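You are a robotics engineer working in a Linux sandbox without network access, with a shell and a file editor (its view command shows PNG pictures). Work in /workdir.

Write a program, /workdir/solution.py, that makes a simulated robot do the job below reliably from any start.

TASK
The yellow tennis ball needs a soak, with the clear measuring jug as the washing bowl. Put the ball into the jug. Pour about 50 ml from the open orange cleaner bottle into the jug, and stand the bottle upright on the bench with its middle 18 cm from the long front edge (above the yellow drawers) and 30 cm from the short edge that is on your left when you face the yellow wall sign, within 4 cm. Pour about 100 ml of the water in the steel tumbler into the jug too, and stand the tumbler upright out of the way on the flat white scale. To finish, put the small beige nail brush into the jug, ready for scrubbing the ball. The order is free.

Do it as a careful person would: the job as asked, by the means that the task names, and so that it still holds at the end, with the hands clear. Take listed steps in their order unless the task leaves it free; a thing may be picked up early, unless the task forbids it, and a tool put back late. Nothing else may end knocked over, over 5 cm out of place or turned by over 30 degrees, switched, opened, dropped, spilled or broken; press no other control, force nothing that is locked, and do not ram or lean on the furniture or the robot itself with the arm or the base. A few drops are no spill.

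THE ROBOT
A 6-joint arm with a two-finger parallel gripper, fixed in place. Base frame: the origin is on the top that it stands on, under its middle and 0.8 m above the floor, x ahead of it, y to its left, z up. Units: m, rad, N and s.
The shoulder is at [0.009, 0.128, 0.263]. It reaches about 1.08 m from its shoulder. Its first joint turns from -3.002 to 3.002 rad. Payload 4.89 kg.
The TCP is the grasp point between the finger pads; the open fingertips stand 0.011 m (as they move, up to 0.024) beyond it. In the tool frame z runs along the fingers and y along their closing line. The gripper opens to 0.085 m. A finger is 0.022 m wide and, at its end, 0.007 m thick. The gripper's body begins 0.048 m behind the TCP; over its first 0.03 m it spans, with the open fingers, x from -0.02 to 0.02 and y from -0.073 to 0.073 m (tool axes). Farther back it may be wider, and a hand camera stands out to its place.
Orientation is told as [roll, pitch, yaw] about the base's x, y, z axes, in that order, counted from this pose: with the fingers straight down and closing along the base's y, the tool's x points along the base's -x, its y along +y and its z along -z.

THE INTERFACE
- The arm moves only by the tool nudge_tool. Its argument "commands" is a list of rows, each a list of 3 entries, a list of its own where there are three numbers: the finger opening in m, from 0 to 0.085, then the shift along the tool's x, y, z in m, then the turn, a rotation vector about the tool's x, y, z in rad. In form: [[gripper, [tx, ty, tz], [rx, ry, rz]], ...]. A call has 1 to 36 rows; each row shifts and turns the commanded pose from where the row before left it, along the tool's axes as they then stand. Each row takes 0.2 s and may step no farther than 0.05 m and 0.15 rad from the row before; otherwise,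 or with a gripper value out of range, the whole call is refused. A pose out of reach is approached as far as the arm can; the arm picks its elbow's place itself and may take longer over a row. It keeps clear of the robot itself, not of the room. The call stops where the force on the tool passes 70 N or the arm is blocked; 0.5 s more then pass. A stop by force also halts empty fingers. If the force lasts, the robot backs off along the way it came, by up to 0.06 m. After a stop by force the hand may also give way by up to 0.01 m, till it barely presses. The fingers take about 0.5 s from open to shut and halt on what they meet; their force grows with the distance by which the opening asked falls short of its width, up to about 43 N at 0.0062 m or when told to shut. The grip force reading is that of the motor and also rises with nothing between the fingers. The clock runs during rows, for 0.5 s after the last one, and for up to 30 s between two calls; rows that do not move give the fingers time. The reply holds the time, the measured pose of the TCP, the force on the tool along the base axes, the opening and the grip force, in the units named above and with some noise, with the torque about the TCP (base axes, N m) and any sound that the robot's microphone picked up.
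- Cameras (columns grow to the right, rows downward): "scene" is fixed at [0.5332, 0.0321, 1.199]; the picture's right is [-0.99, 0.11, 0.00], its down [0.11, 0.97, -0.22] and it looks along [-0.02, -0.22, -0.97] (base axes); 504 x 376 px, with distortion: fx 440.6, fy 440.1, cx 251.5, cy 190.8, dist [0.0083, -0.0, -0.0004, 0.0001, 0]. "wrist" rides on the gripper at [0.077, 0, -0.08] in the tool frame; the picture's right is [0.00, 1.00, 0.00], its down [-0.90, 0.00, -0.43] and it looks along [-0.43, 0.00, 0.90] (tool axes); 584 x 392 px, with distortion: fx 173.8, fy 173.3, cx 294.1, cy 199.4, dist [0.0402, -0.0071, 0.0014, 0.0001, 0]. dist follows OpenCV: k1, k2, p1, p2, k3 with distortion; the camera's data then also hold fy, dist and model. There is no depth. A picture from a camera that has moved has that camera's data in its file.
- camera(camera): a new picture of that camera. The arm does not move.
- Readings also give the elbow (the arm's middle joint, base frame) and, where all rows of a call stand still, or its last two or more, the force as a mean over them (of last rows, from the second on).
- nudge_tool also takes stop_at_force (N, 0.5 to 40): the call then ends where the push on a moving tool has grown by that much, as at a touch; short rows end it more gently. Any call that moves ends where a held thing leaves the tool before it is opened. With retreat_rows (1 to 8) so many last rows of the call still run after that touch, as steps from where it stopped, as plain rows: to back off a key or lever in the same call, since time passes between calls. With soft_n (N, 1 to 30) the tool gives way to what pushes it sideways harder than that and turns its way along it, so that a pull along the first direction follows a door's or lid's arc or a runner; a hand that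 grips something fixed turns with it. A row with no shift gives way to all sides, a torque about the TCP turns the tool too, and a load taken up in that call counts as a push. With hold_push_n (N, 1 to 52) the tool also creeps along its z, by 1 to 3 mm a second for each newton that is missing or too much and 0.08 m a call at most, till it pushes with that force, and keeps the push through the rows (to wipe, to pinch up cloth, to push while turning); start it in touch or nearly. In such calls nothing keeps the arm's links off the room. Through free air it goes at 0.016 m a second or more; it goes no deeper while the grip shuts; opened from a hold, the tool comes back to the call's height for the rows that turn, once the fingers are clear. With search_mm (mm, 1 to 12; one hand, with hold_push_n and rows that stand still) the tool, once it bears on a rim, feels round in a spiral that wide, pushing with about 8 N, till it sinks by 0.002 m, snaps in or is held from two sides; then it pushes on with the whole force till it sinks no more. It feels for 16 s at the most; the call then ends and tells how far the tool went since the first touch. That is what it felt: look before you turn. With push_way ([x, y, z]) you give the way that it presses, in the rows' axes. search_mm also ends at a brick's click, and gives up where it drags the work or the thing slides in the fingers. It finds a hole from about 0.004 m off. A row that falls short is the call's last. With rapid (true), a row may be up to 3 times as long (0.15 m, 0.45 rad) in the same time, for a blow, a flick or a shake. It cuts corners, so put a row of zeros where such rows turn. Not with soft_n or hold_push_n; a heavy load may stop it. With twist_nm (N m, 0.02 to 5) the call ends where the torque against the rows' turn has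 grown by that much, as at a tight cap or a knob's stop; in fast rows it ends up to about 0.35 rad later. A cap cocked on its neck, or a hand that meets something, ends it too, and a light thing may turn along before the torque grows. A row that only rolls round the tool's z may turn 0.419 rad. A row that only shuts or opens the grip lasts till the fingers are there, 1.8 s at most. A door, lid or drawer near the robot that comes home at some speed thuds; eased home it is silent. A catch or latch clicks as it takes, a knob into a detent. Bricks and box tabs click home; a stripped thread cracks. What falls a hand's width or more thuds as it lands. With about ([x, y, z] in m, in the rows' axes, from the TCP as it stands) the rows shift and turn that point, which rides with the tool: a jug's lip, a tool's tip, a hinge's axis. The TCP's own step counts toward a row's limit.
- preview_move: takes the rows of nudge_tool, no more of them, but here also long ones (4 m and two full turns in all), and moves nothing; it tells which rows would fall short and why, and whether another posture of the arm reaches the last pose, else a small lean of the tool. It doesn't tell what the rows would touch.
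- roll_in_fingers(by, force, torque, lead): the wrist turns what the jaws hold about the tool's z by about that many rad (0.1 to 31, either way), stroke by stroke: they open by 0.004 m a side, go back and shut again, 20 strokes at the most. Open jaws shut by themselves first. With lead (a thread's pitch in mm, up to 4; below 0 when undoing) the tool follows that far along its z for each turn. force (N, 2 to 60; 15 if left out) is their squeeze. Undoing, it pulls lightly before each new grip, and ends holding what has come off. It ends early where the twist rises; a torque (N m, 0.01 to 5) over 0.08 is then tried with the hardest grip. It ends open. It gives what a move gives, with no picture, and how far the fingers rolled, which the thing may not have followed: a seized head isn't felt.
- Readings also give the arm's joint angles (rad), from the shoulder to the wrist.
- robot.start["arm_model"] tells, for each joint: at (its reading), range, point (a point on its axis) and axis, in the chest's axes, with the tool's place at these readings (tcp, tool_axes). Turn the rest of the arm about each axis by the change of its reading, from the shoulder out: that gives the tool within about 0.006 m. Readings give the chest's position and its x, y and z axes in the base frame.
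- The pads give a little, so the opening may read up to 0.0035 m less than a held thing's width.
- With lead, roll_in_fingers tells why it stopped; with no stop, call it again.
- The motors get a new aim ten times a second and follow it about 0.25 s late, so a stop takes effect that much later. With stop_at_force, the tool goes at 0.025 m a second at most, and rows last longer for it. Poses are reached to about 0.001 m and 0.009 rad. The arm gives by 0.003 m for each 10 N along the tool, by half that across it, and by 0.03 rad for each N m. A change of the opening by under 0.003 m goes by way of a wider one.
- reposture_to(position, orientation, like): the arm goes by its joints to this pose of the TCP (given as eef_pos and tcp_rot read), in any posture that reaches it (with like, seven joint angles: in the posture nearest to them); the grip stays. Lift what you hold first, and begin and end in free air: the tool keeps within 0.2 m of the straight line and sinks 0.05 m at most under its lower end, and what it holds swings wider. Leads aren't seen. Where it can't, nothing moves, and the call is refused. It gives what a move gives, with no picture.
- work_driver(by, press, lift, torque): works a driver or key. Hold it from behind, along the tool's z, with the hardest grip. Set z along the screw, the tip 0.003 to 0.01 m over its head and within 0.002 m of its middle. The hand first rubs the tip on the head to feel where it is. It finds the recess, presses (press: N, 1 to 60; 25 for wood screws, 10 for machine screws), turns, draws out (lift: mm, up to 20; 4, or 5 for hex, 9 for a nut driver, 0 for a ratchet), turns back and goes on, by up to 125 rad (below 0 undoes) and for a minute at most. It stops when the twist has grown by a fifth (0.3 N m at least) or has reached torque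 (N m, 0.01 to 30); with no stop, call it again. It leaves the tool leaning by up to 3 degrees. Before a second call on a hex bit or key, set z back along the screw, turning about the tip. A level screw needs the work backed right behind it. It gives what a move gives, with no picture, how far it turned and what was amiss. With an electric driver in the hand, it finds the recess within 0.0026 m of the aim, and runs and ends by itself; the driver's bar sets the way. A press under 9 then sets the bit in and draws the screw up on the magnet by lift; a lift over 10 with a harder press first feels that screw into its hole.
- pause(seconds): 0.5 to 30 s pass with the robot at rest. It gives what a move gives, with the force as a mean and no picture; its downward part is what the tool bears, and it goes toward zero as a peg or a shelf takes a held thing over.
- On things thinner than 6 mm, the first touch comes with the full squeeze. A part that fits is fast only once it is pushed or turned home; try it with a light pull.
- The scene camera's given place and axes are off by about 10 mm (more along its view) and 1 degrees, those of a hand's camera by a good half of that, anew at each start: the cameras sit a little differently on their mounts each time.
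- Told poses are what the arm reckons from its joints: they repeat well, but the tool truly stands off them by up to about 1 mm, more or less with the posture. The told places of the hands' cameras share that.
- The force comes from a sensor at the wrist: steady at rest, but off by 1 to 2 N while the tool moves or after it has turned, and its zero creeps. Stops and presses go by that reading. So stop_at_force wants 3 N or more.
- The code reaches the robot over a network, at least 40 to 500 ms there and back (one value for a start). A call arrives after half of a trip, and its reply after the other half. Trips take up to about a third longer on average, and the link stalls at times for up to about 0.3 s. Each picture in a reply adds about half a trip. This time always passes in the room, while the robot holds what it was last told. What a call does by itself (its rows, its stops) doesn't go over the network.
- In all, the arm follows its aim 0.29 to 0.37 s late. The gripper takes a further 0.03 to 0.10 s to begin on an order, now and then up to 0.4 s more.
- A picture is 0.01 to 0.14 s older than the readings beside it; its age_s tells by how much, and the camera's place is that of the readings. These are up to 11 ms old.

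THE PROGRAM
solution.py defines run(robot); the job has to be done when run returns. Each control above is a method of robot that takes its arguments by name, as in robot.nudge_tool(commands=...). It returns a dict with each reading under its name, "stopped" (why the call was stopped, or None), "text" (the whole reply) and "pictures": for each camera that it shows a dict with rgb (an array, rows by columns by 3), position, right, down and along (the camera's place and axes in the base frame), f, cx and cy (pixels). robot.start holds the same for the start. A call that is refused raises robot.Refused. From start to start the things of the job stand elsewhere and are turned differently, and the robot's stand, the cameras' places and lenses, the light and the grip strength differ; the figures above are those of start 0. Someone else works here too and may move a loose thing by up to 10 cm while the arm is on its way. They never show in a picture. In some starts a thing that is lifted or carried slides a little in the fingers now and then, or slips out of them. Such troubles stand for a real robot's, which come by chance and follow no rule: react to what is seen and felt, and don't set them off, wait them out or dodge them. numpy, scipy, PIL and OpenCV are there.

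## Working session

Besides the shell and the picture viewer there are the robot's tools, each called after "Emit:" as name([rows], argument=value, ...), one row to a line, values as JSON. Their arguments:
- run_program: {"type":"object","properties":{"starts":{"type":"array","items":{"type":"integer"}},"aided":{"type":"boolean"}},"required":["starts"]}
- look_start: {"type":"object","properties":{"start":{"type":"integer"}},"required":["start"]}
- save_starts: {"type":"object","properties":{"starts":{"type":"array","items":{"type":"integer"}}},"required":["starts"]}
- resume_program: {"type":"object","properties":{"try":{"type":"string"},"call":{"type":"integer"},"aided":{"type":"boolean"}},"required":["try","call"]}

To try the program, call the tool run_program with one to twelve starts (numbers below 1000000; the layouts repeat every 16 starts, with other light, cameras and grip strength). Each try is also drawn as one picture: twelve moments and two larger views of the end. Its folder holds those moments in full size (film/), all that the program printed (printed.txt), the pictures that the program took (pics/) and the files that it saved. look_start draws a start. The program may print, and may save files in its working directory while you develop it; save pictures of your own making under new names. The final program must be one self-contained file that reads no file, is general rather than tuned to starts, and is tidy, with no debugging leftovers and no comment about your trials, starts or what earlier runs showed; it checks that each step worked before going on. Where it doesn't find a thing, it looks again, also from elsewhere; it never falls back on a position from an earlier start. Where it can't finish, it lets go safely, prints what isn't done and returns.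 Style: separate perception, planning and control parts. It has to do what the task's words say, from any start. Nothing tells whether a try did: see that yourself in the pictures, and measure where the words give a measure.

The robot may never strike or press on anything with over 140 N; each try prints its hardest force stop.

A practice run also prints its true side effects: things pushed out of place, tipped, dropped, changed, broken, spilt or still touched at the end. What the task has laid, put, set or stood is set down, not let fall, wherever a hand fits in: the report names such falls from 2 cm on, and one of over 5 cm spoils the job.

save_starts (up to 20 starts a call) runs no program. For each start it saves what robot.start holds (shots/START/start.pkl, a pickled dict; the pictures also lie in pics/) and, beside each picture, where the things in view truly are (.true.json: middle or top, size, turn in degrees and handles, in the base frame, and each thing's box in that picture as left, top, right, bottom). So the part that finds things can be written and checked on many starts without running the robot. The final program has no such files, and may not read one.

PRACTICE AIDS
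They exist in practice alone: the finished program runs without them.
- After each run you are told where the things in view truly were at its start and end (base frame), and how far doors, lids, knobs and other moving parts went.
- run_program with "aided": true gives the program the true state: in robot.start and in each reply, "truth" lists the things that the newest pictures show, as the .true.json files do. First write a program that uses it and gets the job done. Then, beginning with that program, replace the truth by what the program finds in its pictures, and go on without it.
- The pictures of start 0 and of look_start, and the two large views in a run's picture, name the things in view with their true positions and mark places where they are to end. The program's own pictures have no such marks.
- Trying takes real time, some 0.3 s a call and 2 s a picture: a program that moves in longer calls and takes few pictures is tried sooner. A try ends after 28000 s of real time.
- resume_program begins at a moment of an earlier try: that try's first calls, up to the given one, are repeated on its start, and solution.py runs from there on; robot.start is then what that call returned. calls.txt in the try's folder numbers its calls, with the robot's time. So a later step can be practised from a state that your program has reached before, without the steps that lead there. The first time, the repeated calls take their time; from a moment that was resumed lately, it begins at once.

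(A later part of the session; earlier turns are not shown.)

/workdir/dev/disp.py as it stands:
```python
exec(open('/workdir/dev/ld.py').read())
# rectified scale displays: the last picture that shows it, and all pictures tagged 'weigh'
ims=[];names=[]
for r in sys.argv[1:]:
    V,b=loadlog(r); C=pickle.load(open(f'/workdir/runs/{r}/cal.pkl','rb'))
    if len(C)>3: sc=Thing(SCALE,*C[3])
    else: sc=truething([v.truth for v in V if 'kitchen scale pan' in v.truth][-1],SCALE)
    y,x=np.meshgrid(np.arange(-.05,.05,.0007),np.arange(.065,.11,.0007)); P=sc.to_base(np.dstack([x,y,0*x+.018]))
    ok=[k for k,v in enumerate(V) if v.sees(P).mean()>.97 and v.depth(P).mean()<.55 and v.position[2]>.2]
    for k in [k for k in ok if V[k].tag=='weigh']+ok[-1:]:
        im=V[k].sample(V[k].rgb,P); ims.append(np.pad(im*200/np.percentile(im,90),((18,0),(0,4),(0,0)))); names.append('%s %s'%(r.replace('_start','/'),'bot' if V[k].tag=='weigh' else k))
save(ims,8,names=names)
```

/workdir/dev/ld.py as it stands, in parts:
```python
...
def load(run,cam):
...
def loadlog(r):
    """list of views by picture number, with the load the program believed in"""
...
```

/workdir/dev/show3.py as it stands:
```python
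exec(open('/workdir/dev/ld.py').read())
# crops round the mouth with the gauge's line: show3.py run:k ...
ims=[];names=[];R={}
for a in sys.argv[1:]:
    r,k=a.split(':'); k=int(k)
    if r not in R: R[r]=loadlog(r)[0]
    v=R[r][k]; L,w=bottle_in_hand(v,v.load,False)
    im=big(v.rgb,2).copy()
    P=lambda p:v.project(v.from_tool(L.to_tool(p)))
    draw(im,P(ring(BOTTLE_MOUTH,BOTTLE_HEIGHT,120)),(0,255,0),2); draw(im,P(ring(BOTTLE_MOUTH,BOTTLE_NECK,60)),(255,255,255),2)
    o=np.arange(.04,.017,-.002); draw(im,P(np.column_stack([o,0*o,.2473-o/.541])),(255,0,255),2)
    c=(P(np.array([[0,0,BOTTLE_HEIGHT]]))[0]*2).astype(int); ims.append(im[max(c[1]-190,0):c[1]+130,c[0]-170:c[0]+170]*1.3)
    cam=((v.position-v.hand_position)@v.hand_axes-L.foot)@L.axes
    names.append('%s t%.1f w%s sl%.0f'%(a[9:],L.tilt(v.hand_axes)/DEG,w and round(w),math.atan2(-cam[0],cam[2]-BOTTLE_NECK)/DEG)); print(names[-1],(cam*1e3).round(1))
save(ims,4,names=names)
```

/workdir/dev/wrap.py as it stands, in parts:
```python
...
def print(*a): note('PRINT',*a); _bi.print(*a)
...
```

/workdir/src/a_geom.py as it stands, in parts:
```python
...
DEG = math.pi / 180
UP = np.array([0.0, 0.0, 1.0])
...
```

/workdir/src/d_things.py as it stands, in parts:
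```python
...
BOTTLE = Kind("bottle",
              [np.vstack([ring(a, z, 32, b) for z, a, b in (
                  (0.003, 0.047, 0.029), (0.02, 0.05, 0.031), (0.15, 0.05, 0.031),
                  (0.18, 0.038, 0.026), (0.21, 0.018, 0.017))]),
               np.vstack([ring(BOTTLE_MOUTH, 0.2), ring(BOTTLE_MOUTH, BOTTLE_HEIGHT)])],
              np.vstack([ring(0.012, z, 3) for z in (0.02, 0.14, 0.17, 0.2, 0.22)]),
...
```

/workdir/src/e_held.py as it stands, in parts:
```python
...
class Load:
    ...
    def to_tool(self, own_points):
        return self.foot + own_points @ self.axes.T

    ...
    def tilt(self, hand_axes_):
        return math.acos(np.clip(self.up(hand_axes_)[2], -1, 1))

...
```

Emit:
run_program(starts=[47,34,40,45,44,15,13,18], aided=true)

```text
start 47: the program ran to its end; ended at 794 s after 396 calls; force stops 0; side effects: none; picture: runs/032_start47/film.png
truly, at the start (base frame, m): tennis ball middle [0.523, 0.054, 0.033], turned -21.0 degrees; measuring jug middle [0.72, -0.035, 0.073], turned 90.0 degrees; cleaner bottle middle [0.559, -0.079, 0.124], turned -125.0 degrees; cleaning bench top top [0.53, -0.24, 0.0], turned 90.0 degrees; steel tumbler middle [0.437, -0.066, 0.053], turned 178.0 degrees; kitchen scale pan top [0.35, -0.518, 0.018], turned -180.0 degrees; nail brush middle [0.243, -0.023, 0.017], turned -114.0 degrees; short five kilo dumbbell middle [0.47, -0.26, 0.073], turned -180.0 degrees; short two and a half kilo dumbbell middle [0.23, -0.26, 0.059], turned -180.0 degrees; spray bottle trigger middle [0.67, -0.483, 0.225], turned to -0.0 degrees (shut 0.0, open 20.0)
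truly, at the end (base frame, m): tennis ball middle [0.717, -0.066, 0.037], turned -18.0 degrees; measuring jug middle [0.72, -0.036, 0.073], turned 90.0 degrees; cleaner bottle middle [0.924, -0.046, 0.124], turned 75.0 degrees; cleaning bench top top [0.53, -0.24, 0.0], turned 90.0 degrees; steel tumbler middle [0.351, -0.515, 0.071], turned 178.0 degrees; kitchen scale pan top [0.35, -0.518, 0.018], turned -180.0 degrees; nail brush middle [0.717, -0.046, 0.085], turned -100.0 degrees; spray bottle trigger middle [0.67, -0.483, 0.225], turned to -0.0 degrees (shut 0.0, open 20.0); kitchen scale tare button middle [0.295, -0.414, 0.019], slid to -0.0 (shut 0.0, open 0.002); short five kilo dumbbell middle [0.47, -0.26, 0.073], turned -180.0 degrees; kitchen scale middle [0.35, -0.5, 0.009], turned -180.0 degrees; short two and a half kilo dumbbell middle [0.23, -0.26, 0.059], turned -180.0 degrees; surface spray bottle middle [0.67, -0.52, 0.135], turned -90.0 degrees
truly, parts that move: spray bottle trigger turns from 0 (shut) to 20 (open) degrees: -0 at the start, -0 to -0 on the way, -0 at the end; kitchen scale tare button slides from 0 (shut) to 2 (open) mm: -0 at the start, -0 to -0 on the way, -0 at the end; dial turns from 0 (shut) to 355 (open) degrees: 0 at the start, 0 to 0 on the way, 0 at the end; right bench drawer slides from 0 (shut) to 360 (open) mm: 0 at the start, 0 to 0 on the way, 0 at the end; bench wipes pack lid turns from 0 (shut) to 150 (open) degrees: -0 at the start, -0 to -0 on the way, -0 at the end
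Poured about 80 ml of cleaner.
FAILURE too much cleaner ran out
Poured about 98 ml of water.
The job is done.

start 34: the program ran to its end; ended at 668 s after 384 calls; force stops 0; side effects: none; picture: runs/032_start34/film.png
truly, at the start (base frame, m): tennis ball middle [0.576, 0.041, 0.033], turned -76.0 degrees; measuring jug middle [0.72, -0.035, 0.073], turned 90.0 degrees; cleaner bottle middle [0.544, -0.066, 0.124], turned 35.0 degrees; cleaning bench top top [0.53, -0.24, 0.0], turned 90.0 degrees; steel tumbler middle [0.371, 0.016, 0.053], turned -174.0 degrees; kitchen scale pan top [0.35, -0.518, 0.018], turned -180.0 degrees; nail brush middle [0.422, -0.098, 0.017], turned 20.0 degrees
truly, at the end (base frame, m): tennis ball middle [0.72, -0.066, 0.037], turned -73.0 degrees; measuring jug middle [0.72, -0.035, 0.073], turned 90.0 degrees; cleaner bottle middle [0.931, -0.044, 0.124], turned -118.0 degrees; cleaning bench top top [0.53, -0.24, 0.0], turned 90.0 degrees; steel tumbler middle [0.353, -0.515, 0.071], turned -45.0 degrees; kitchen scale pan top [0.35, -0.518, 0.018], turned -180.0 degrees; nail brush middle [0.715, -0.041, 0.08], turned 19.0 degrees; spray bottle trigger middle [0.67, -0.483, 0.225], turned to -0.0 degrees (shut 0.0, open 20.0); kitchen scale tare button middle [0.295, -0.414, 0.019], slid to -0.0 (shut 0.0, open 0.002); short five kilo dumbbell middle [0.47, -0.26, 0.073], turned -180.0 degrees; kitchen scale middle [0.35, -0.5, 0.009], turned -180.0 degrees; short two and a half kilo dumbbell middle [0.23, -0.26, 0.059], turned -180.0 degrees; surface spray bottle middle [0.67, -0.52, 0.135], turned -90.0 degrees
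truly, parts that move: kitchen scale tare button slides from 0 (shut) to 2 (open) mm: -0 at the start, -0 to -0 on the way, -0 at the end; spray bottle trigger turns from 0 (shut) to 20 (open) degrees: -0 at the start, -0 to -0 on the way, -0 at the end; dial turns from 0 (shut) to 355 (open) degrees: 0 at the start, 0 to 0 on the way, 0 at the end
Poured about 47 ml of cleaner.
Poured about 91 ml of water.
The job is done.

start 40: the program ran to its end; ended at 714 s after 383 calls; force stops 0; side effects: none; picture: runs/032_start40/film.png
truly, at the start (base frame, m): tennis ball middle [0.544, 0.101, 0.033], turned -47.0 degrees; measuring jug middle [0.72, -0.035, 0.073], turned 90.0 degrees; cleaner bottle middle [0.546, -0.091, 0.124], turned 106.0 degrees; cleaning bench top top [0.53, -0.24, 0.0], turned 90.0 degrees; steel tumbler middle [0.442, -0.05, 0.053], turned 162.0 degrees; kitchen scale pan top [0.35, -0.518, 0.018], turned -180.0 degrees; nail brush middle [0.256, 0.049, 0.017], turned -88.0 degrees; short five kilo dumbbell middle [0.47, -0.26, 0.073], turned -180.0 degrees; short two and a half kilo dumbbell middle [0.23, -0.26, 0.059], turned -180.0 degrees; kitchen scale tare button middle [0.295, -0.414, 0.019], slid to -0.0 (shut 0.0, open 0.002)
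truly, at the end (base frame, m): tennis ball middle [0.729, -0.037, 0.038], turned -57.0 degrees; measuring jug middle [0.72, -0.035, 0.073], turned 90.0 degrees; cleaner bottle middle [0.935, -0.052, 0.124], turned 57.0 degrees; cleaning bench top top [0.53, -0.24, 0.0], turned 90.0 degrees; steel tumbler middle [0.347, -0.516, 0.071], turned 173.0 degrees; kitchen scale pan top [0.35, -0.518, 0.018], turned -180.0 degrees; nail brush middle [0.715, -0.051, 0.085], turned 54.0 degrees; kitchen scale tare button middle [0.295, -0.414, 0.019], slid to -0.0 (shut 0.0, open 0.002); kitchen scale middle [0.35, -0.5, 0.009], turned -180.0 degrees; short two and a half kilo dumbbell middle [0.23, -0.26, 0.059], turned -180.0 degrees; dial middle [0.03, -0.53, 0.048], turned to 0.0 degrees (shut 0.0, open 355.0); short five kilo dumbbell middle [0.47, -0.26, 0.073], turned -180.0 degrees; kitchen timer middle [0.03, -0.53, 0.017], turned -180.0 degrees
truly, parts that move: kitchen scale tare button slides from 0 (shut) to 2 (open) mm: -0 at the start, -0 to -0 on the way, -0 at the end; spray bottle trigger turns from 0 (shut) to 20 (open) degrees: -0 at the start, -0 to -0 on the way, -0 at the end; dial turns from 0 (shut) to 355 (open) degrees: 0 at the start, 0 to 0 on the way, 0 at the end; right bench drawer slides from 0 (shut) to 360 (open) mm: 0 at the start, 0 to 0 on the way, 0 at the end; middle bench drawer slides from 0 (shut) to 360 (open) mm: 0 at the start, 0 to 0 on the way, 0 at the end; bench wipes pack lid turns from 0 (shut) to 150 (open) degrees: -0 at the start, -0 to -0 on the way, -0 at the end
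Poured about 47 ml of cleaner.
Poured about 98 ml of water.
Trying again, since the jug does not show where it was.
The job is done.

start 45: the program ran to its end; ended at 726 s after 339 calls; force stops 0; side effects: none; picture: runs/032_start45/film.png
truly, at the start (base frame, m): tennis ball middle [0.6, 0.064, 0.033], turned 138.0 degrees; measuring jug middle [0.755, -0.047, 0.073], turned -93.0 degrees; cleaner bottle middle [0.6, -0.08, 0.124], turned 90.0 degrees; cleaning bench top top [0.58, -0.24, 0.0], turned 90.0 degrees; steel tumbler middle [0.298, -0.11, 0.053], turned -107.0 degrees; kitchen scale pan top [0.4, -0.518, 0.018], turned -180.0 degrees; nail brush middle [0.43, 0.078, 0.017], turned 47.0 degrees
truly, at the end (base frame, m): tennis ball middle [0.757, -0.032, 0.037], turned 138.0 degrees; measuring jug middle [0.755, -0.047, 0.073], turned -93.0 degrees; cleaner bottle middle [0.974, -0.043, 0.124], turned -120.0 degrees; cleaning bench top top [0.58, -0.24, 0.0], turned 90.0 degrees; steel tumbler middle [0.4, -0.515, 0.071], turned -107.0 degrees; kitchen scale pan top [0.4, -0.518, 0.018], turned 180.0 degrees; nail brush middle [0.755, -0.036, 0.087], turned 50.0 degrees; spray bottle trigger middle [0.72, -0.483, 0.225], turned to -0.0 degrees (shut 0.0, open 20.0); kitchen scale tare button middle [0.345, -0.414, 0.019], slid to -0.0 (shut 0.0, open 0.002); short five kilo dumbbell middle [0.52, -0.26, 0.073], turned -180.0 degrees; kitchen scale middle [0.4, -0.5, 0.009], turned 180.0 degrees; short two and a half kilo dumbbell middle [0.28, -0.26, 0.059], turned -180.0 degrees; surface spray bottle middle [0.72, -0.52, 0.135], turned -90.0 degrees
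truly, parts that move: kitchen scale tare button slides from 0 (shut) to 2 (open) mm: -0 at the start, -0 to -0 on the way, -0 at the end; bench wipes pack lid turns from 0 (shut) to 150 (open) degrees: -0 at the start, -0 to -0 on the way, -0 at the end; spray bottle trigger turns from 0 (shut) to 20 (open) degrees: -0 at the start, -0 to -0 on the way, -0 at the end; dial turns from 0 (shut) to 355 (open) degrees: 0 at the start, 0 to 0 on the way, 0 at the end
Poured about 46 ml of cleaner.
Poured about 94 ml of water.
The job is done.

start 44: the program ran to its end; ended at 646 s after 334 calls; force stops 0; side effects: none; picture: runs/032_start44/film.png
truly, at the start (base frame, m): tennis ball middle [0.581, 0.077, 0.033], turned 50.0 degrees; measuring jug middle [0.77, -0.035, 0.073], turned 90.0 degrees; cleaner bottle middle [0.6, -0.08, 0.124], turned 90.0 degrees; cleaning bench top top [0.58, -0.24, 0.0], turned 90.0 degrees; steel tumbler middle [0.406, -0.015, 0.053], turned -149.0 degrees; kitchen scale pan top [0.4, -0.518, 0.018], turned -180.0 degrees; nail brush middle [0.513, -0.047, 0.017], turned -77.0 degrees
truly, at the end (base frame, m): tennis ball middle [0.77, -0.049, 0.037], turned 50.0 degrees; measuring jug middle [0.77, -0.035, 0.073], turned 90.0 degrees; cleaner bottle middle [0.972, -0.039, 0.124], turned 61.0 degrees; cleaning bench top top [0.58, -0.24, 0.0], turned 90.0 degrees; steel tumbler middle [0.402, -0.513, 0.071], turned 10.0 degrees; kitchen scale pan top [0.4, -0.518, 0.018], turned 180.0 degrees; nail brush middle [0.77, -0.05, 0.087], turned -80.0 degrees; kitchen scale tare button middle [0.345, -0.414, 0.019], slid to -0.0 (shut 0.0, open 0.002); kitchen scale middle [0.4, -0.5, 0.009],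 turned 180.0 degrees; short two and a half kilo dumbbell middle [0.28, -0.26, 0.059], turned -180.0 degrees; short five kilo dumbbell middle [0.52, -0.26, 0.073], turned -180.0 degrees; dial middle [0.08, -0.53, 0.048], turned to 0.0 degrees (shut 0.0, open 355.0)
truly, parts that move: kitchen scale tare button slides from 0 (shut) to 2 (open) mm: -0 at the start, -0 to -0 on the way, -0 at the end; bench wipes pack lid turns from 0 (shut) to 150 (open) degrees: -0 at the start, -0 to -0 on the way, -0 at the end; dial turns from 0 (shut) to 355 (open) degrees: 0 at the start, 0 to 0 on the way, 0 at the end; spray bottle trigger turns from 0 (shut) to 20 (open) degrees: -0 at the start, -0 to -0 on the way, -0 at the end
Trying again, since the arm fell short.
Poured about 47 ml of cleaner.
Poured about 94 ml of water.
The job is done.

start 15: the program ran to its end; ended at 673 s after 366 calls; force stops 0; side effects: none; picture: runs/032_start15/film.png
truly, at the start (base frame, m): tennis ball middle [0.523, 0.054, 0.033], turned -21.0 degrees; measuring jug middle [0.72, -0.035, 0.073], turned 90.0 degrees; cleaner bottle middle [0.559, -0.079, 0.124], turned -125.0 degrees; cleaning bench top top [0.53, -0.24, 0.0], turned 90.0 degrees; steel tumbler middle [0.437, -0.066, 0.053], turned 178.0 degrees; kitchen scale pan top [0.35, -0.518, 0.018], turned -180.0 degrees; nail brush middle [0.243, -0.023, 0.017], turned -114.0 degrees; short five kilo dumbbell middle [0.47, -0.26, 0.073], turned -180.0 degrees
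truly, at the end (base frame, m): tennis ball middle [0.72, -0.066, 0.037], turned -13.0 degrees; measuring jug middle [0.72, -0.035, 0.073], turned 90.0 degrees; cleaner bottle middle [0.922, -0.039, 0.124], turned 71.0 degrees; cleaning bench top top [0.53, -0.24, 0.0], turned 90.0 degrees; steel tumbler middle [0.35, -0.514, 0.071], turned 178.0 degrees; kitchen scale pan top [0.35, -0.518, 0.018], turned -180.0 degrees; nail brush middle [0.718, -0.043, 0.086], turned -104.0 degrees; spray bottle trigger middle [0.67, -0.483, 0.225], turned to -0.0 degrees (shut 0.0, open 20.0); kitchen scale tare button middle [0.295, -0.414, 0.019], slid to -0.0 (shut 0.0, open 0.002); short five kilo dumbbell middle [0.47, -0.26, 0.073], turned -180.0 degrees; kitchen scale middle [0.35, -0.5, 0.009], turned -180.0 degrees; short two and a half kilo dumbbell middle [0.23, -0.26, 0.059], turned -180.0 degrees; surface spray bottle middle [0.67, -0.52, 0.135], turned -90.0 degrees
truly, parts that move: kitchen scale tare button slides from 0 (shut) to 2 (open) mm: -0 at the start, -0 to -0 on the way, -0 at the end; spray bottle trigger turns from 0 (shut) to 20 (open) degrees: -0 at the start, -0 to -0 on the way, -0 at the end; left bench drawer slides from 0 (shut) to 360 (open) mm: 0 at the start, 0 to 0 on the way, 0 at the end; dial turns from 0 (shut) to 355 (open) degrees: 0 at the start, 0 to 0 on the way, 0 at the end; right bench drawer slides from 0 (shut) to 360 (open) mm: 0 at the start, 0 to 0 on the way, 0 at the end; bench wipes pack lid turns from 0 (shut) to 150 (open) degrees: -0 at the start, -0 to -0 on the way, -0 at the end
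Poured about 85 ml of cleaner.
FAILURE too much cleaner ran out
Poured about 97 ml of water.
The job is done.

start 13: the program ran to its end; ended at 606 s after 319 calls; force stops 0; side effects: none; picture: runs/032_start13/film.png
truly, at the start (base frame, m): tennis ball middle [0.6, 0.064, 0.033], turned 138.0 degrees; measuring jug middle [0.755, -0.046, 0.073], turned -93.0 degrees; cleaner bottle middle [0.6, -0.08, 0.124], turned 90.0 degrees; cleaning bench top top [0.58, -0.24, 0.0], turned 90.0 degrees; steel tumbler middle [0.298, -0.11, 0.053], turned -107.0 degrees; kitchen scale pan top [0.4, -0.518, 0.018], turned -180.0 degrees; nail brush middle [0.43, 0.078, 0.017], turned 47.0 degrees
truly, at the end (base frame, m): tennis ball middle [0.755, -0.032, 0.037], turned 138.0 degrees; measuring jug middle [0.755, -0.046, 0.073], turned -93.0 degrees; cleaner bottle middle [0.978, -0.044, 0.124], turned -121.0 degrees; cleaning bench top top [0.58, -0.24, 0.0], turned 90.0 degrees; steel tumbler middle [0.4, -0.515, 0.071], turned -87.0 degrees; kitchen scale pan top [0.4, -0.518, 0.018], turned -180.0 degrees; nail brush middle [0.754, -0.033, 0.087], turned 50.0 degrees; kitchen scale tare button middle [0.345, -0.414, 0.019], slid to -0.0 (shut 0.0, open 0.002); kitchen scale middle [0.4, -0.5, 0.009], turned -180.0 degrees; short two and a half kilo dumbbell middle [0.28, -0.26, 0.059], turned -180.0 degrees; short five kilo dumbbell middle [0.52, -0.26, 0.073], turned -180.0 degrees; dial middle [0.08, -0.53, 0.048], turned to 0.0 degrees (shut 0.0, open 355.0)
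truly, parts that move: kitchen scale tare button slides from 0 (shut) to 2 (open) mm: -0 at the start, -0 to -0 on the way, -0 at the end; bench wipes pack lid turns from 0 (shut) to 150 (open) degrees: -0 at the start, -0 to -0 on the way, -0 at the end; spray bottle trigger turns from 0 (shut) to 20 (open) degrees: -0 at the start, -0 to -0 on the way, -0 at the end; dial turns from 0 (shut) to 355 (open) degrees: 0 at the start, 0 to 0 on the way, 0 at the end
Poured about 53 ml of cleaner.
Poured about 101 ml of water.
The job is done.

start 18: the program ran to its end; ended at 685 s after 337 calls; force stops 0; side effects: none; picture: runs/032_start18/film.png
truly, at the start (base frame, m): tennis ball middle [0.576, 0.041, 0.033], turned -76.0 degrees; measuring jug middle [0.72, -0.035, 0.073], turned 90.0 degrees; cleaner bottle middle [0.544, -0.066, 0.124], turned 35.0 degrees; cleaning bench top top [0.53, -0.24, 0.0], turned 90.0 degrees; steel tumbler middle [0.371, 0.016, 0.053], turned -174.0 degrees; kitchen scale pan top [0.35, -0.518, 0.018], turned -180.0 degrees; nail brush middle [0.422, -0.098, 0.017], turned 20.0 degrees
truly, at the end (base frame, m): tennis ball middle [0.72, -0.058, 0.037], turned -74.0 degrees; measuring jug middle [0.72, -0.035, 0.073], turned 90.0 degrees; cleaner bottle middle [0.925, -0.043, 0.124], turned -121.0 degrees; cleaning bench top top [0.53, -0.24, 0.0], turned 90.0 degrees; steel tumbler middle [0.352, -0.513, 0.071], turned -45.0 degrees; kitchen scale pan top [0.35, -0.518, 0.018], turned -180.0 degrees; nail brush middle [0.716, -0.041, 0.088], turned 19.0 degrees; spray bottle trigger middle [0.67, -0.483, 0.225], turned to -0.0 degrees (shut 0.0, open 20.0); kitchen scale tare button middle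 [0.295, -0.414, 0.019], slid to -0.0 (shut 0.0, open 0.002); short five kilo dumbbell middle [0.47, -0.26, 0.073], turned -180.0 degrees; kitchen scale middle [0.35, -0.5, 0.009], turned -180.0 degrees; short two and a half kilo dumbbell middle [0.23, -0.26, 0.059], turned -180.0 degrees; surface spray bottle middle [0.67, -0.52, 0.135], turned -90.0 degrees
truly, parts that move: kitchen scale tare button slides from 0 (shut) to 2 (open) mm: -0 at the start, -0 to -0 on the way, -0 at the end; spray bottle trigger turns from 0 (shut) to 20 (open) degrees: -0 at the start, -0 to -0 on the way, -0 at the end; dial turns from 0 (shut) to 355 (open) degrees: 0 at the start, 0 to 0 on the way, 0 at the end
Poured about 50 ml of cleaner.
Poured about 100 ml of water.
The job is done.
```

```bash
cd /workdir && python3 dev/disp.py 032_start47 032_start34 032_start40 032_start45 032_start44 032_start15 032_start13 032_start18; for s in runs/032*; do echo == $s; grep -E "ACCOUNT cleaner|ran |grasp bottle|PRINT Try|STOPPED" $s/notes.txt | grep -v "aim [67]" | cut -c1-170; done
```

```text
== runs/032_start13
 36.6 c22 #11 grasp bottle [267.7  58.    0. ] [  0.1   3.  148. ]
102.2 c61 #29 ACCOUNT cleaner [379.2 381.9 382.5 381.3 380.6 383.  374.7] full 382 left 382
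135.7 c76 #36 ran 270 aim 94.04 got 93.84
151.8 c91 #43 ACCOUNT cleaner [353.3 360.5 350.9 359.7 359.2] tilt 93.80 left 359 surplus -7.41 poured 22.1
216.2 c119 #56 ran 270 aim 94.52 got 94.38
232.5 c134 #63 ACCOUNT cleaner [357.7 334.1 324.9 328.9 326.2 327.3] tilt 94.34 left 329 surplus -24.6 poured 52.7
279.3 c154 #69 grasp bottle [220.  58.   0.] [  2.3   1.9 148. ]
== runs/032_start15
 43.0 c23 #11 grasp bottle [235.3  58.    0. ] [  1.7   2.5 148. ]
108.1 c62 #29 ACCOUNT cleaner [380.6 377.2 381.1 383.2 381.4 388.  396.5] full 382 left 382
141.8 c77 #36 ran 240 aim 93.98 got 93.99
158.1 c92 #43 ACCOUNT cleaner [351.3 363.5 394.9 414.3 434.1 455.1 328. ] tilt 93.93 left 379 surplus 15.6 poured 3
192.0 c107 #50 ran 240 aim 94.76 got 94.62
208.1 c122 #57 ACCOUNT cleaner [328.6 347.2 367.  389.5 412.5 430.1 321. ] tilt 94.58 left 365 surplus 17.5 poured 17.3
242.1 c137 #64 ran 240 aim 95.37 got 95.23
258.2 c152 #71 ACCOUNT cleaner [307.9 329.8 347.4 372.9 392.3 419.4 301.2] tilt 95.20 left 348 surplus 16.5 poured 33.9
292.3 c167 #78 ran 240 aim 95.73 got 95.64
308.3 c182 #85 ACCOUNT cleaner [277.7 285.6 298.5 295.3 286.5 301.6 300.9] tilt 95.60 left 297 surplus -25 poured 85.4
318.8 c184 #85 PRINT FAILURE too much cleaner ran out
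358.9 c203 #91 grasp bottle [250.  58.   0.] [  1.    2.8 148. ]
== runs/032_start18
 47.3 c23 #11 grasp bottle [216.2  61.    0. ] [  1.6   1.2 148. ]
121.5 c62 #29 ACCOUNT cleaner [384.1 379.7 387.3 386.2 384.8 389.1 393.2] full 386 left 386
158.4 c77 #36 ran 240 aim 93.86 got 93.62
177.4 c92 #43 ACCOUNT cleaner [390.7 370.5 363.  365.1 367.5] tilt 93.57 left 369 surplus -3.71 poured 17.1
214.4 c107 #50 ran 240 aim 94.34 got 94.47
233.5 c122 #57 ACCOUNT cleaner [401.2 345.6 349.9 346.7 345.6 343.6] tilt 94.41 left 347 surplus -4.98 poured 39.4
270.5 c137 #64 ran 240 aim 94.76 got 94.46
289.6 c152 #71 ACCOUNT cleaner [372.3 329.  332.3 336.3 337.9 334.3] tilt 94.40 left 336 surplus -15.7 poured 49.8
343.7 c173 #77 grasp bottle [210.  61.   0.] [  1.7   1.  148. ]
== runs/032_start34
 40.4 c23 #11 grasp bottle [216.1  61.    0. ] [  1.6   1.2 148. ]
104.4 c62 #29 ACCOUNT cleaner [385.5 382.3 390.8 394.  397.1 394.8] full 391 left 391
137.7 c77 #36 ran 240 aim 93.62 got 93.56
152.7 c92 #43 ACCOUNT cleaner [378.9 392.  427.2 434.5 471.1 482.3 316.6] tilt 93.56 left 410 surplus 36.7 poured -18.8
190.1 c110 #51 ran 240 aim 95.13 got 95.10
205.2 c125 #58 ACCOUNT cleaner [] tilt 95.10 left 371 surplus 36.7 poured 19.8
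238.5 c140 #65 ran 240 aim 95.85 got 96.08
253.6 c155 #72 ACCOUNT cleaner [] tilt 96.10 left 346 surplus 36.7 poured 44.6
286.8 c170 #79 ran 240 aim 96.27 got 96.21
302.0 c185 #86 ACCOUNT cleaner [] tilt 96.21 left 343 surplus 36.7 poured 47.4
347.7 c205 #92 grasp bottle [240.  58.   0.] [  1.5   2.6 148. ]
== runs/032_start40
 43.3 c23 #11 grasp bottle [102.7  58.    0. ] [  0.7  -2.9 148. ]
113.1 c62 #29 ACCOUNT cleaner [374.1 373.7 376.8 378.8 381.  380.5 376.1] full 378 left 378
147.5 c77 #36 ran 100 aim 94.16 got 94.24
163.8 c92 #43 ACCOUNT cleaner [391.8 359.4 346.6 358.7 358.6 355.3] tilt 94.20 left 359 surplus 1.57 poured 19.2
198.4 c107 #50 ran 100 aim 95.01 got 95.32
214.9 c122 #57 ACCOUNT cleaner [325.7 335.8 361.4 379.6 404.3 424.3 442.1] tilt 95.29 left 370 surplus 40.6 poured 7.28
249.4 c137 #64 ran 100 aim 96.09 got 95.96
266.0 c152 #71 ACCOUNT cleaner [300.1 312.5 336.5 361.3 385.2 400.7 416.5] tilt 95.87 left 359 surplus 43.4 poured 19.2
300.4 c167 #78 ran 100 aim 96.63 got 96.52
317.0 c182 #85 ACCOUNT cleaner [283.2 293.3 319.5 341.3 362.9 383.3 266.1] tilt 96.47 left 330 surplus 30.2 poured 47.4
366.7 c203 #91 grasp bottle [210.  58.   0.] [  2.6   1.5 148. ]
656.8 c352 #148 PRINT Trying again, since the jug does not show where it was.
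== runs/032_start44
 44.3 c23 #11 grasp bottle [268.6  61.    0. ] [  0.1   2.  148. ]
 75.0 c35 #15 PRINT Trying again, since the arm fell short.
 77.7 c36 #15 grasp bottle [91.3 61.   0. ] [  0.  -2. 148.]
142.7 c76 #33 ACCOUNT cleaner [388.2 390.  389.7 390.5 391.2 392.9 394.1] full 390 left 390
177.8 c91 #40 ran 90 aim 93.68 got 93.56
195.1 c106 #47 ACCOUNT cleaner [387.1 387.5 373.6 374.  364.4] tilt 93.50 left 374 surplus -0.308 poured 15.9
230.5 c121 #54 ran 90 aim 94.28 got 94.23
247.9 c136 #61 ACCOUNT cleaner [366.7 370.2 360.4 359.  359.5] tilt 94.16 left 360 surplus 1.86 poured 30.3
283.1 c151 #68 ran 90 aim 94.76 got 94.71
300.3 c166 #75 ACCOUNT cleaner [368.8 362.8 342.  338.5 337.7 343.3] tilt 94.65 left 343 surplus -2.54 poured 46.9
353.2 c187 #81 grasp bottle [220.  58.   0.] [  2.3   1.9 148. ]
== runs/032_start45
 45.1 c22 #11 grasp bottle [269.  58.   0.] [  0.1   3.  148. ]
121.9 c61 #29 ACCOUNT cleaner [388.7 390.8 387.3 386.6 385.3 386.  375.6] full 386 left 386
160.2 c76 #36 ran 270 aim 93.80 got 93.65
180.8 c91 #43 ACCOUNT cleaner [377.5 374.  359.8 359.3 364.1] tilt 93.65 left 367 surplus -3.35 poured 18.9
219.2 c106 #50 ran 270 aim 94.40 got 94.27
239.9 c121 #57 ACCOUNT cleaner [392.7 348.7 353.1 353.4 350.1 351.3] tilt 94.25 left 352 surplus -3.35 poured 34
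286.2 c141 #66 ran 270 aim 94.76 got 94.66
306.7 c156 #73 ACCOUNT cleaner [347.7 344.8 335.2 339.3 340.2 336.2] tilt 94.62 left 340 surplus -6.42 poured 46.1
358.7 c176 #79 grasp bottle [220.  58.   0.] [  2.3   1.9 148. ]
== runs/032_start47
 46.4 c23 #11 grasp bottle [235.  61.   0.] [  1.1   1.6 148. ]
118.9 c62 #29 ACCOUNT cleaner [381.  384.2 385.7 385.6 387.5 385.7 377.1] full 386 left 386
155.8 c77 #36 ran 240 aim 93.86 got 93.71
174.9 c92 #43 ACCOUNT cleaner [374.2 346.8 363.8 368.3 364.2] tilt 93.67 left 366 surplus -3.91 poured 19.4
212.0 c107 #50 ran 240 aim 94.46 got 94.19
231.1 c122 #57 ACCOUNT cleaner [371.3 347.  354.5 349.2 351.7] tilt 94.16 left 353 surplus -5.16 poured 32.7
268.2 c137 #64 ran 240 aim 94.70 got 94.69
287.3 c152 #71 ACCOUNT cleaner [330.8 341.1 369.6 391.9 414.2 429.7 451.8] tilt 94.66 left 381 surplus 35.3 poured 4.89
324.3 c167 #78 ran 240 aim 95.49 got 95.43
343.4 c182 #85 ACCOUNT cleaner [316.5 336.9 357.2 378.  403.1 416.8 336.9] tilt 95.40 left 360 surplus 32.8 poured 25.9
380.6 c197 #92 ran 240 aim 96.09 got 95.77
399.9 c212 #99 ACCOUNT cleaner [293.3 306.1 303.2 306.1 302.3 307.8 304.3] tilt 95.74 left 305 surplus -13.3 poured 80.5
410.9 c214 #99 PRINT FAILURE too much cleaner ran out
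452.6 c233 #105 grasp bottle [210.  61.   0.] [  1.7   1.  148. ]
```

View /workdir/tmp/a.png

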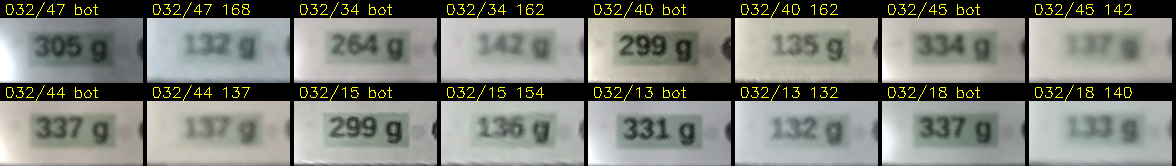

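```bash
cd /workdir && python3 dev/show3.py 032_start15:36 032_start15:37 032_start15:38 032_start15:40 032_start15:42 032_start15:43 032_start34:37 032_start34:43 032_start34:52 032_start34:58 032_start18:39 032_start18:42 2>&1 | tail -14; grep -n "track" runs/032_start34/notes.txt | sed -n 10,48p | cut -c1-120
```

```text
15:36 t94.1 wNone sl36 [-33.9   5.2 264.5]
15:37 t89.0 w350 sl36 [-33.9   5.2 264.5]
15:38 t88.4 w363 sl35 [-33.9   5.2 264.5]
15:40 t86.1 w413 sl35 [-33.9   5.2 264.5]
15:42 t84.2 w454 sl35 [-33.8   5.2 264.5]
15:43 t82.9 w327 sl35 [-33.8   5.2 264.5]
34:37 t88.7 w380 sl37 [-32.7   1.9 259.7]
34:43 t82.7 w316 sl37 [-32.6   1.9 259.7]
34:52 t88.6 wNone sl28 [-23.7   2.  261.8]
34:58 t82.8 wNone sl28 [-23.7   2.  261.7]
18:39 t87.1 w391 sl40 [-37.5   1.6 261.4]
18:42 t84.0 w366 sl40 [-37.5   1.6 261.4]
38: 97.6 c54 #25 track lean 59.6 tilt 83.9 [ -5.8   1.  152.3] 391 
41: 99.3 c56 #26 track lean 59.6 tilt 85.2 [ -5.8   1.  152.3] 394 
44:101.0 c58 #27 track lean 59.6 tilt 86.0 [ -5.8   1.  152.3] 397 
47:102.7 c60 #28 track lean 59.6 tilt 87.1 [ -5.8   1.  152.3] 395 
50:104.4 c62 #29 track lean 59.6 tilt 88.0 [ -5.8   1.  152.3] None 
53:106.3 c64 #30 track lean 59.5 tilt 85.7 [ -5.8   1.  152.3] 388 
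54:111.1 c67 #31 track lean 59.5 tilt 93.5 [ -5.8   1.1 152.2] None 
55:113.8 c69 #32 track lean 59.5 tilt 93.6 [ -5.8   1.1 152.2] None 
56:117.5 c71 #33 track lean 59.5 tilt 93.6 [ -5.8   1.1 152.2] None 
57:122.2 c73 #34 track lean 59.5 tilt 93.6 [ -5.8   1.  152.2] None 
58:128.9 c75 #35 track lean 59.5 tilt 93.6 [ -5.8   1.1 152.2] None 
59:137.7 c77 #36 track lean 59.5 tilt 93.6 [ -5.8   1.1 152.2] None 
61:143.0 c80 #37 track lean 59.5 tilt 88.9 [ -5.8   1.  152.3] 379 
62:144.6 c82 #38 track lean 59.5 tilt 88.3 [ -5.8   1.  152.3] 392 
63:146.2 c84 #39 track lean 59.5 tilt 86.7 [ -5.8   1.  152.3] 427 
64:147.8 c86 #40 track lean 59.5 tilt 86.3 [ -5.8   1.  152.3] 435 
65:149.5 c88 #41 track lean 59.5 tilt 84.7 [ -5.8   1.  152.3] 471 
66:151.1 c90 #42 track lean 59.5 tilt 84.2 [ -5.8   1.  152.3] 482 
67:152.7 c92 #43 track lean 59.5 tilt 82.8 [ -5.8   0.9 152.3] 317 
69:154.5 c94 #44 track lean 59.5 tilt 87.0 [ -5.8   1.  152.3] 354 
70:159.3 c97 #45 track lean 55.0 tilt 90.8 [ -5.4   1.  152.6] None 
71:163.6 c100 #46 track lean 55.0 tilt 95.1 [ -5.4   1.  152.5] None 
72:166.3 c102 #47 track lean 55.0 tilt 95.1 [ -5.4   1.  152.5] None 
73:170.0 c104 #48 track lean 55.0 tilt 95.1 [ -5.4   1.  152.5] None 
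74:174.7 c106 #49 track lean 55.0 tilt 95.1 [ -5.4   1.  152.5] None 
75:181.4 c108 #50 track lean 55.0 tilt 95.1 [ -5.4   1.  152.6] None 
76:190.1 c110 #51 track lean 54.9 tilt 95.1 [ -5.4   1.  152.5] None 
78:195.6 c113 #52 track lean 55.0 tilt 88.8 [ -5.4   1.  152.6] None 
79:197.2 c115 #53 track lean 55.0 tilt 88.2 [ -5.4   1.  152.6] None 
80:198.8 c117 #54 track lean 55.0 tilt 87.2 [ -5.4   1.  152.6] None 
81:200.4 c119 #55 track lean 54.9 tilt 86.1 [ -5.4   1.  152.6] None 
82:202.0 c121 #56 track lean 55.0 tilt 84.6 [ -5.4   1.  152.7] None 
83:203.6 c123 #57 track lean 54.9 tilt 84.3 [ -5.4   1.  152.6] None 
84:205.2 c125 #58 track lean 54.9 tilt 83.0 [ -5.4   1.  152.6] None 
86:207.2 c127 #59 track lean 54.9 tilt 87.5 [ -5.4   1.  152.6] None 
87:212.1 c130 #60 track lean 54.9 tilt 96.1 [ -5.4   1.  152.5] None 
88:214.7 c132 #61 track lean 54.9 tilt 96.1 [ -5.4   1.  152.5] None 
89:218.4 c134 #62 track lean 54.9 tilt 96.1 [ -5.4   1.  152.5] None 
90:223.1 c136 #63 track lean 54.9 tilt 96.1 [ -5.4   1.  152.5] None 
```

View /workdir/tmp/a.png

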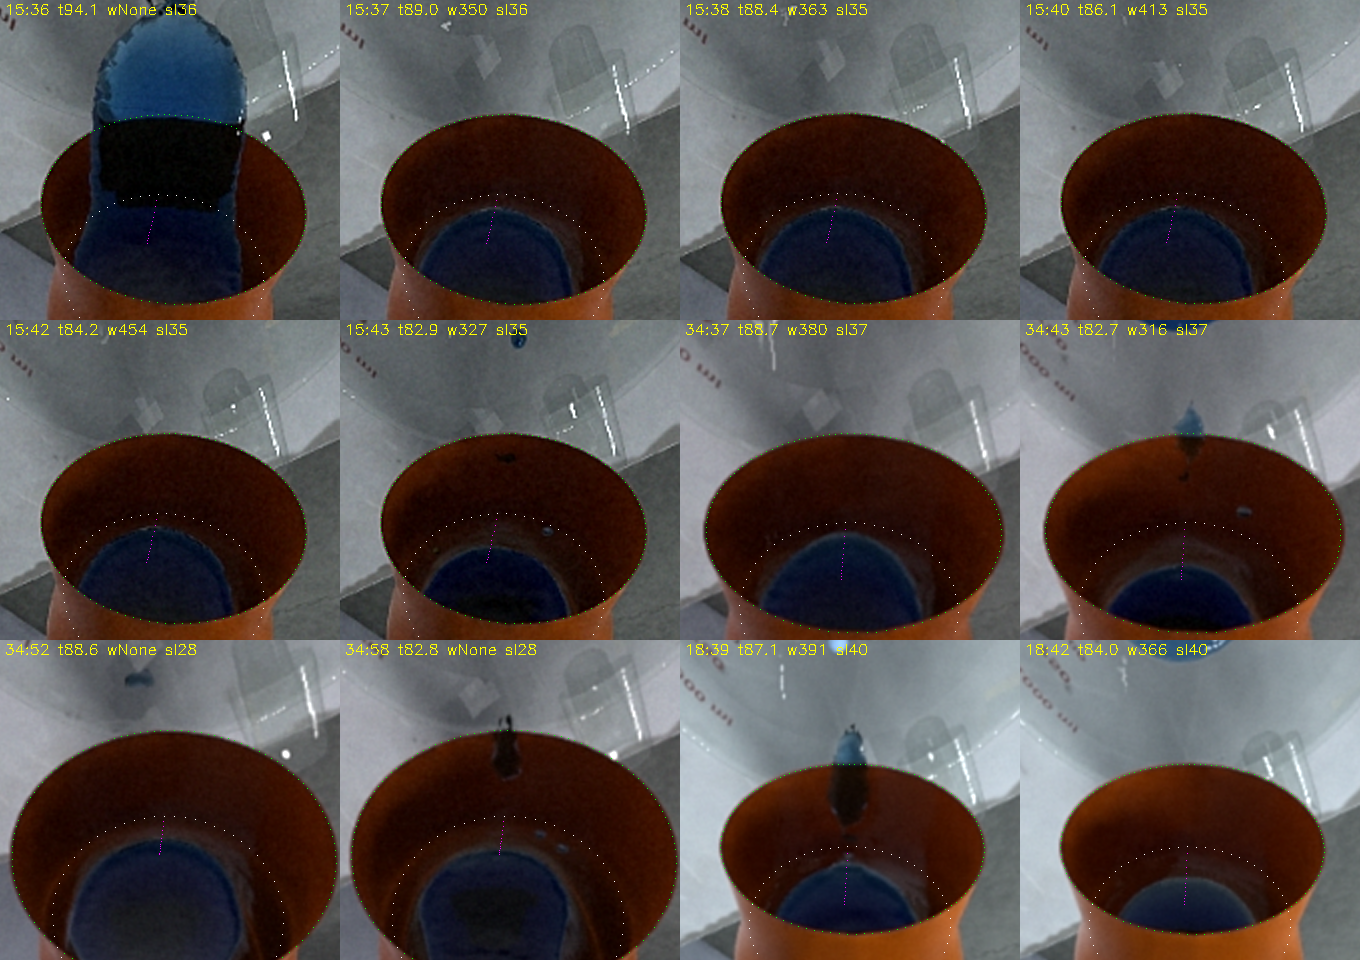

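```bash
cd /workdir && cat > dev/t_h6.py <<'E'
exec(open('/workdir/dev/ld.py').read())
for r in sys.argv[1:]:
    V,b=loadlog(r); print('==',r); last=None
    for k,v in enumerate(V[:60]):
        if not(v.load and v.load.kind is BOTTLE): continue
        t=v.truth.get('cleaner bottle')
        if not t: continue
        L=V[k+1].load if V[k+1].load else v.load
        c=(np.array(t['centre'])-v.hand_position)@v.hand_axes; ce=L.to_tool(.124*UP)
        if k in (16,17,18,19,22,25,29,31,36,43): print(k,'tilt est %.1f true %s'%(L.tilt(v.hand_axes)/DEG,t.get('tilt')),'lean %.1f'%(L.upright_lean/DEG),'centre err own',((c-ce)@L.axes*1e3).round(1),'gp',(L.grasp_point*1e3).round(1))
print(t)
E
python3 dev/t_h6.py 032_start15 032_start34 032_start13 032_start18
```

```text
== 032_start15
16 tilt est 0.2 true 0 lean 58.0 centre err own [ 3.1  1.8 -1.2] gp [ -4.1   1.2 146.2]
17 tilt est 0.1 true 0 lean 58.0 centre err own [ 3.7  1.9 -0.9] gp [ -4.1   1.2 146.2]
18 tilt est 0.9 true 0 lean 57.1 centre err own [ 2.4  2.5 -0.6] gp [ -4.    1.  149.3]
19 tilt est 50.2 true 51 lean 57.1 centre err own [ 1.4  2.  -1.5] gp [ -4.    1.  149.4]
22 tilt est 76.0 true 76 lean 56.9 centre err own [ 0.5  1.4 -2.5] gp [ -4.    1.  149.4]
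25 tilt est 84.3 true 85 lean 56.9 centre err own [ 1.4  2.1 -2.1] gp [ -4.    1.  149.4]
29 tilt est 88.1 true 88 lean 56.8 centre err own [ 0.9  2.  -3. ] gp [ -4.    1.  149.4]
31 tilt est 94.1 true 94 lean 56.8 centre err own [ 0.7  2.1 -2.7] gp [ -4.    1.  149.3]
36 tilt est 94.1 true 94 lean 56.8 centre err own [ 0.6  2.1 -2.7] gp [ -4.    1.1 149.3]
43 tilt est 82.8 true 83 lean 56.7 centre err own [ 0.6  2.1 -2.1] gp [ -4.    1.1 149.2]
== 032_start34
16 tilt est 0.2 true 0 lean 61.0 centre err own [ 0.7  1.8 -0.7] gp [ -5.9   1.7 147.6]
17 tilt est 1.6 true 0 lean 59.6 centre err own [-1.5  0.6 -0.2] gp [ -5.8   1.  152.1]
18 tilt est 0.2 true 2 lean 59.6 centre err own [-1.8  0.2 -0.4] gp [ -5.8   1.  152.2]
19 tilt est 49.5 true 51 lean 59.6 centre err own [-2.   0.3 -1.3] gp [ -5.8   1.  152.2]
22 tilt est 75.9 true 77 lean 59.6 centre err own [-2.   0.4 -0.4] gp [ -5.8   0.9 152.3]
25 tilt est 83.7 true 85 lean 59.6 centre err own [-2.7  0.4 -1. ] gp [ -5.8   1.  152.3]
29 tilt est 87.9 true 89 lean 59.6 centre err own [-1.9  0.4 -0.4] gp [ -5.8   1.  152.3]
31 tilt est 93.4 true 95 lean 59.5 centre err own [-1.9  0.3 -1.2] gp [ -5.8   1.1 152.2]
36 tilt est 93.4 true 95 lean 59.5 centre err own [-1.9  0.3 -1.1] gp [ -5.8   1.1 152.2]
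43 tilt est 82.7 true 84 lean 59.5 centre err own [-2.4  0.6 -0.3] gp [ -5.8   0.9 152.3]
== 032_start13
16 tilt est 0.2 true 1 lean 58.0 centre err own [ 1.3  2.9 -0.9] gp [ -4.9   2.  146.8]
17 tilt est 0.3 true 1 lean 58.0 centre err own [ 0.9  3.1 -0.3] gp [ -4.9   2.  146.8]
18 tilt est 0.2 true 1 lean 58.0 centre err own [1.3 3.4 0.1] gp [ -4.9   1.9 146.8]
19 tilt est 45.6 true 46 lean 54.0 centre err own [ 0.1  2.5 -2.3] gp [ -4.5   1.3 147.2]
22 tilt est 75.9 true 76 lean 54.0 centre err own [ 0.5  2.6 -2.6] gp [ -4.5   1.3 147.3]
25 tilt est 83.9 true 84 lean 54.0 centre err own [ 0.6  2.6 -2.8] gp [ -4.5   1.3 147.3]
29 tilt est 87.8 true 88 lean 54.0 centre err own [ 0.3  2.6 -3.6] gp [ -4.5   1.3 147.3]
31 tilt est 93.9 true 94 lean 53.9 centre err own [-0.   1.9 -3.3] gp [ -4.5   1.3 147.2]
36 tilt est 93.8 true 94 lean 53.9 centre err own [-0.   1.9 -3.3] gp [ -4.5   1.2 147.3]
43 tilt est 83.0 true 83 lean 53.8 centre err own [ 0.6  2.  -3. ] gp [ -4.5   1.2 147.3]
== 032_start18
16 tilt est 0.1 true 0 lean 61.0 centre err own [ 1.1  1.4 -0.4] gp [ -4.6   0.8 146.9]
17 tilt est 0.2 true 1 lean 61.0 centre err own [0.7 0.9 0.1] gp [ -4.6   0.8 147. ]
18 tilt est 0.2 true 0 lean 61.0 centre err own [ 0.5  1.9 -0.6] gp [ -4.6   0.8 147. ]
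19 tilt est 49.8 true 50 lean 61.0 centre err own [-0.8  1.4 -1.2] gp [ -4.6   0.8 146.9]
22 tilt est 76.4 true 77 lean 61.0 centre err own [-0.4  1.9 -2.1] gp [ -4.6   0.8 147.1]
25 tilt est 84.2 true 84 lean 61.0 centre err own [-1.1  1.6 -2.7] gp [ -4.6   0.8 147.1]
29 tilt est 88.4 true 89 lean 61.0 centre err own [-0.9  1.7 -2.5] gp [ -4.6   0.8 147.1]
31 tilt est 93.7 true 94 lean 61.0 centre err own [-0.9  1.2 -3.6] gp [ -4.6   0.8 147.1]
36 tilt est 93.6 true 94 lean 60.9 centre err own [-0.9  1.2 -3.6] gp [ -4.6   0.8 147.1]
43 tilt est 83.3 true 83 lean 60.9 centre err own [-0.4  1.5 -2.7] gp [ -4.6   0.8 147.1]
{'name': 'cleaner bottle', 'centre': [0.787, 0.066, 0.209], 'size': [0.1, 0.062, 0.248], 'yaw': -113.0, 'tilt': 95, 'foot_top_z': [0.149, 0.27]}
```

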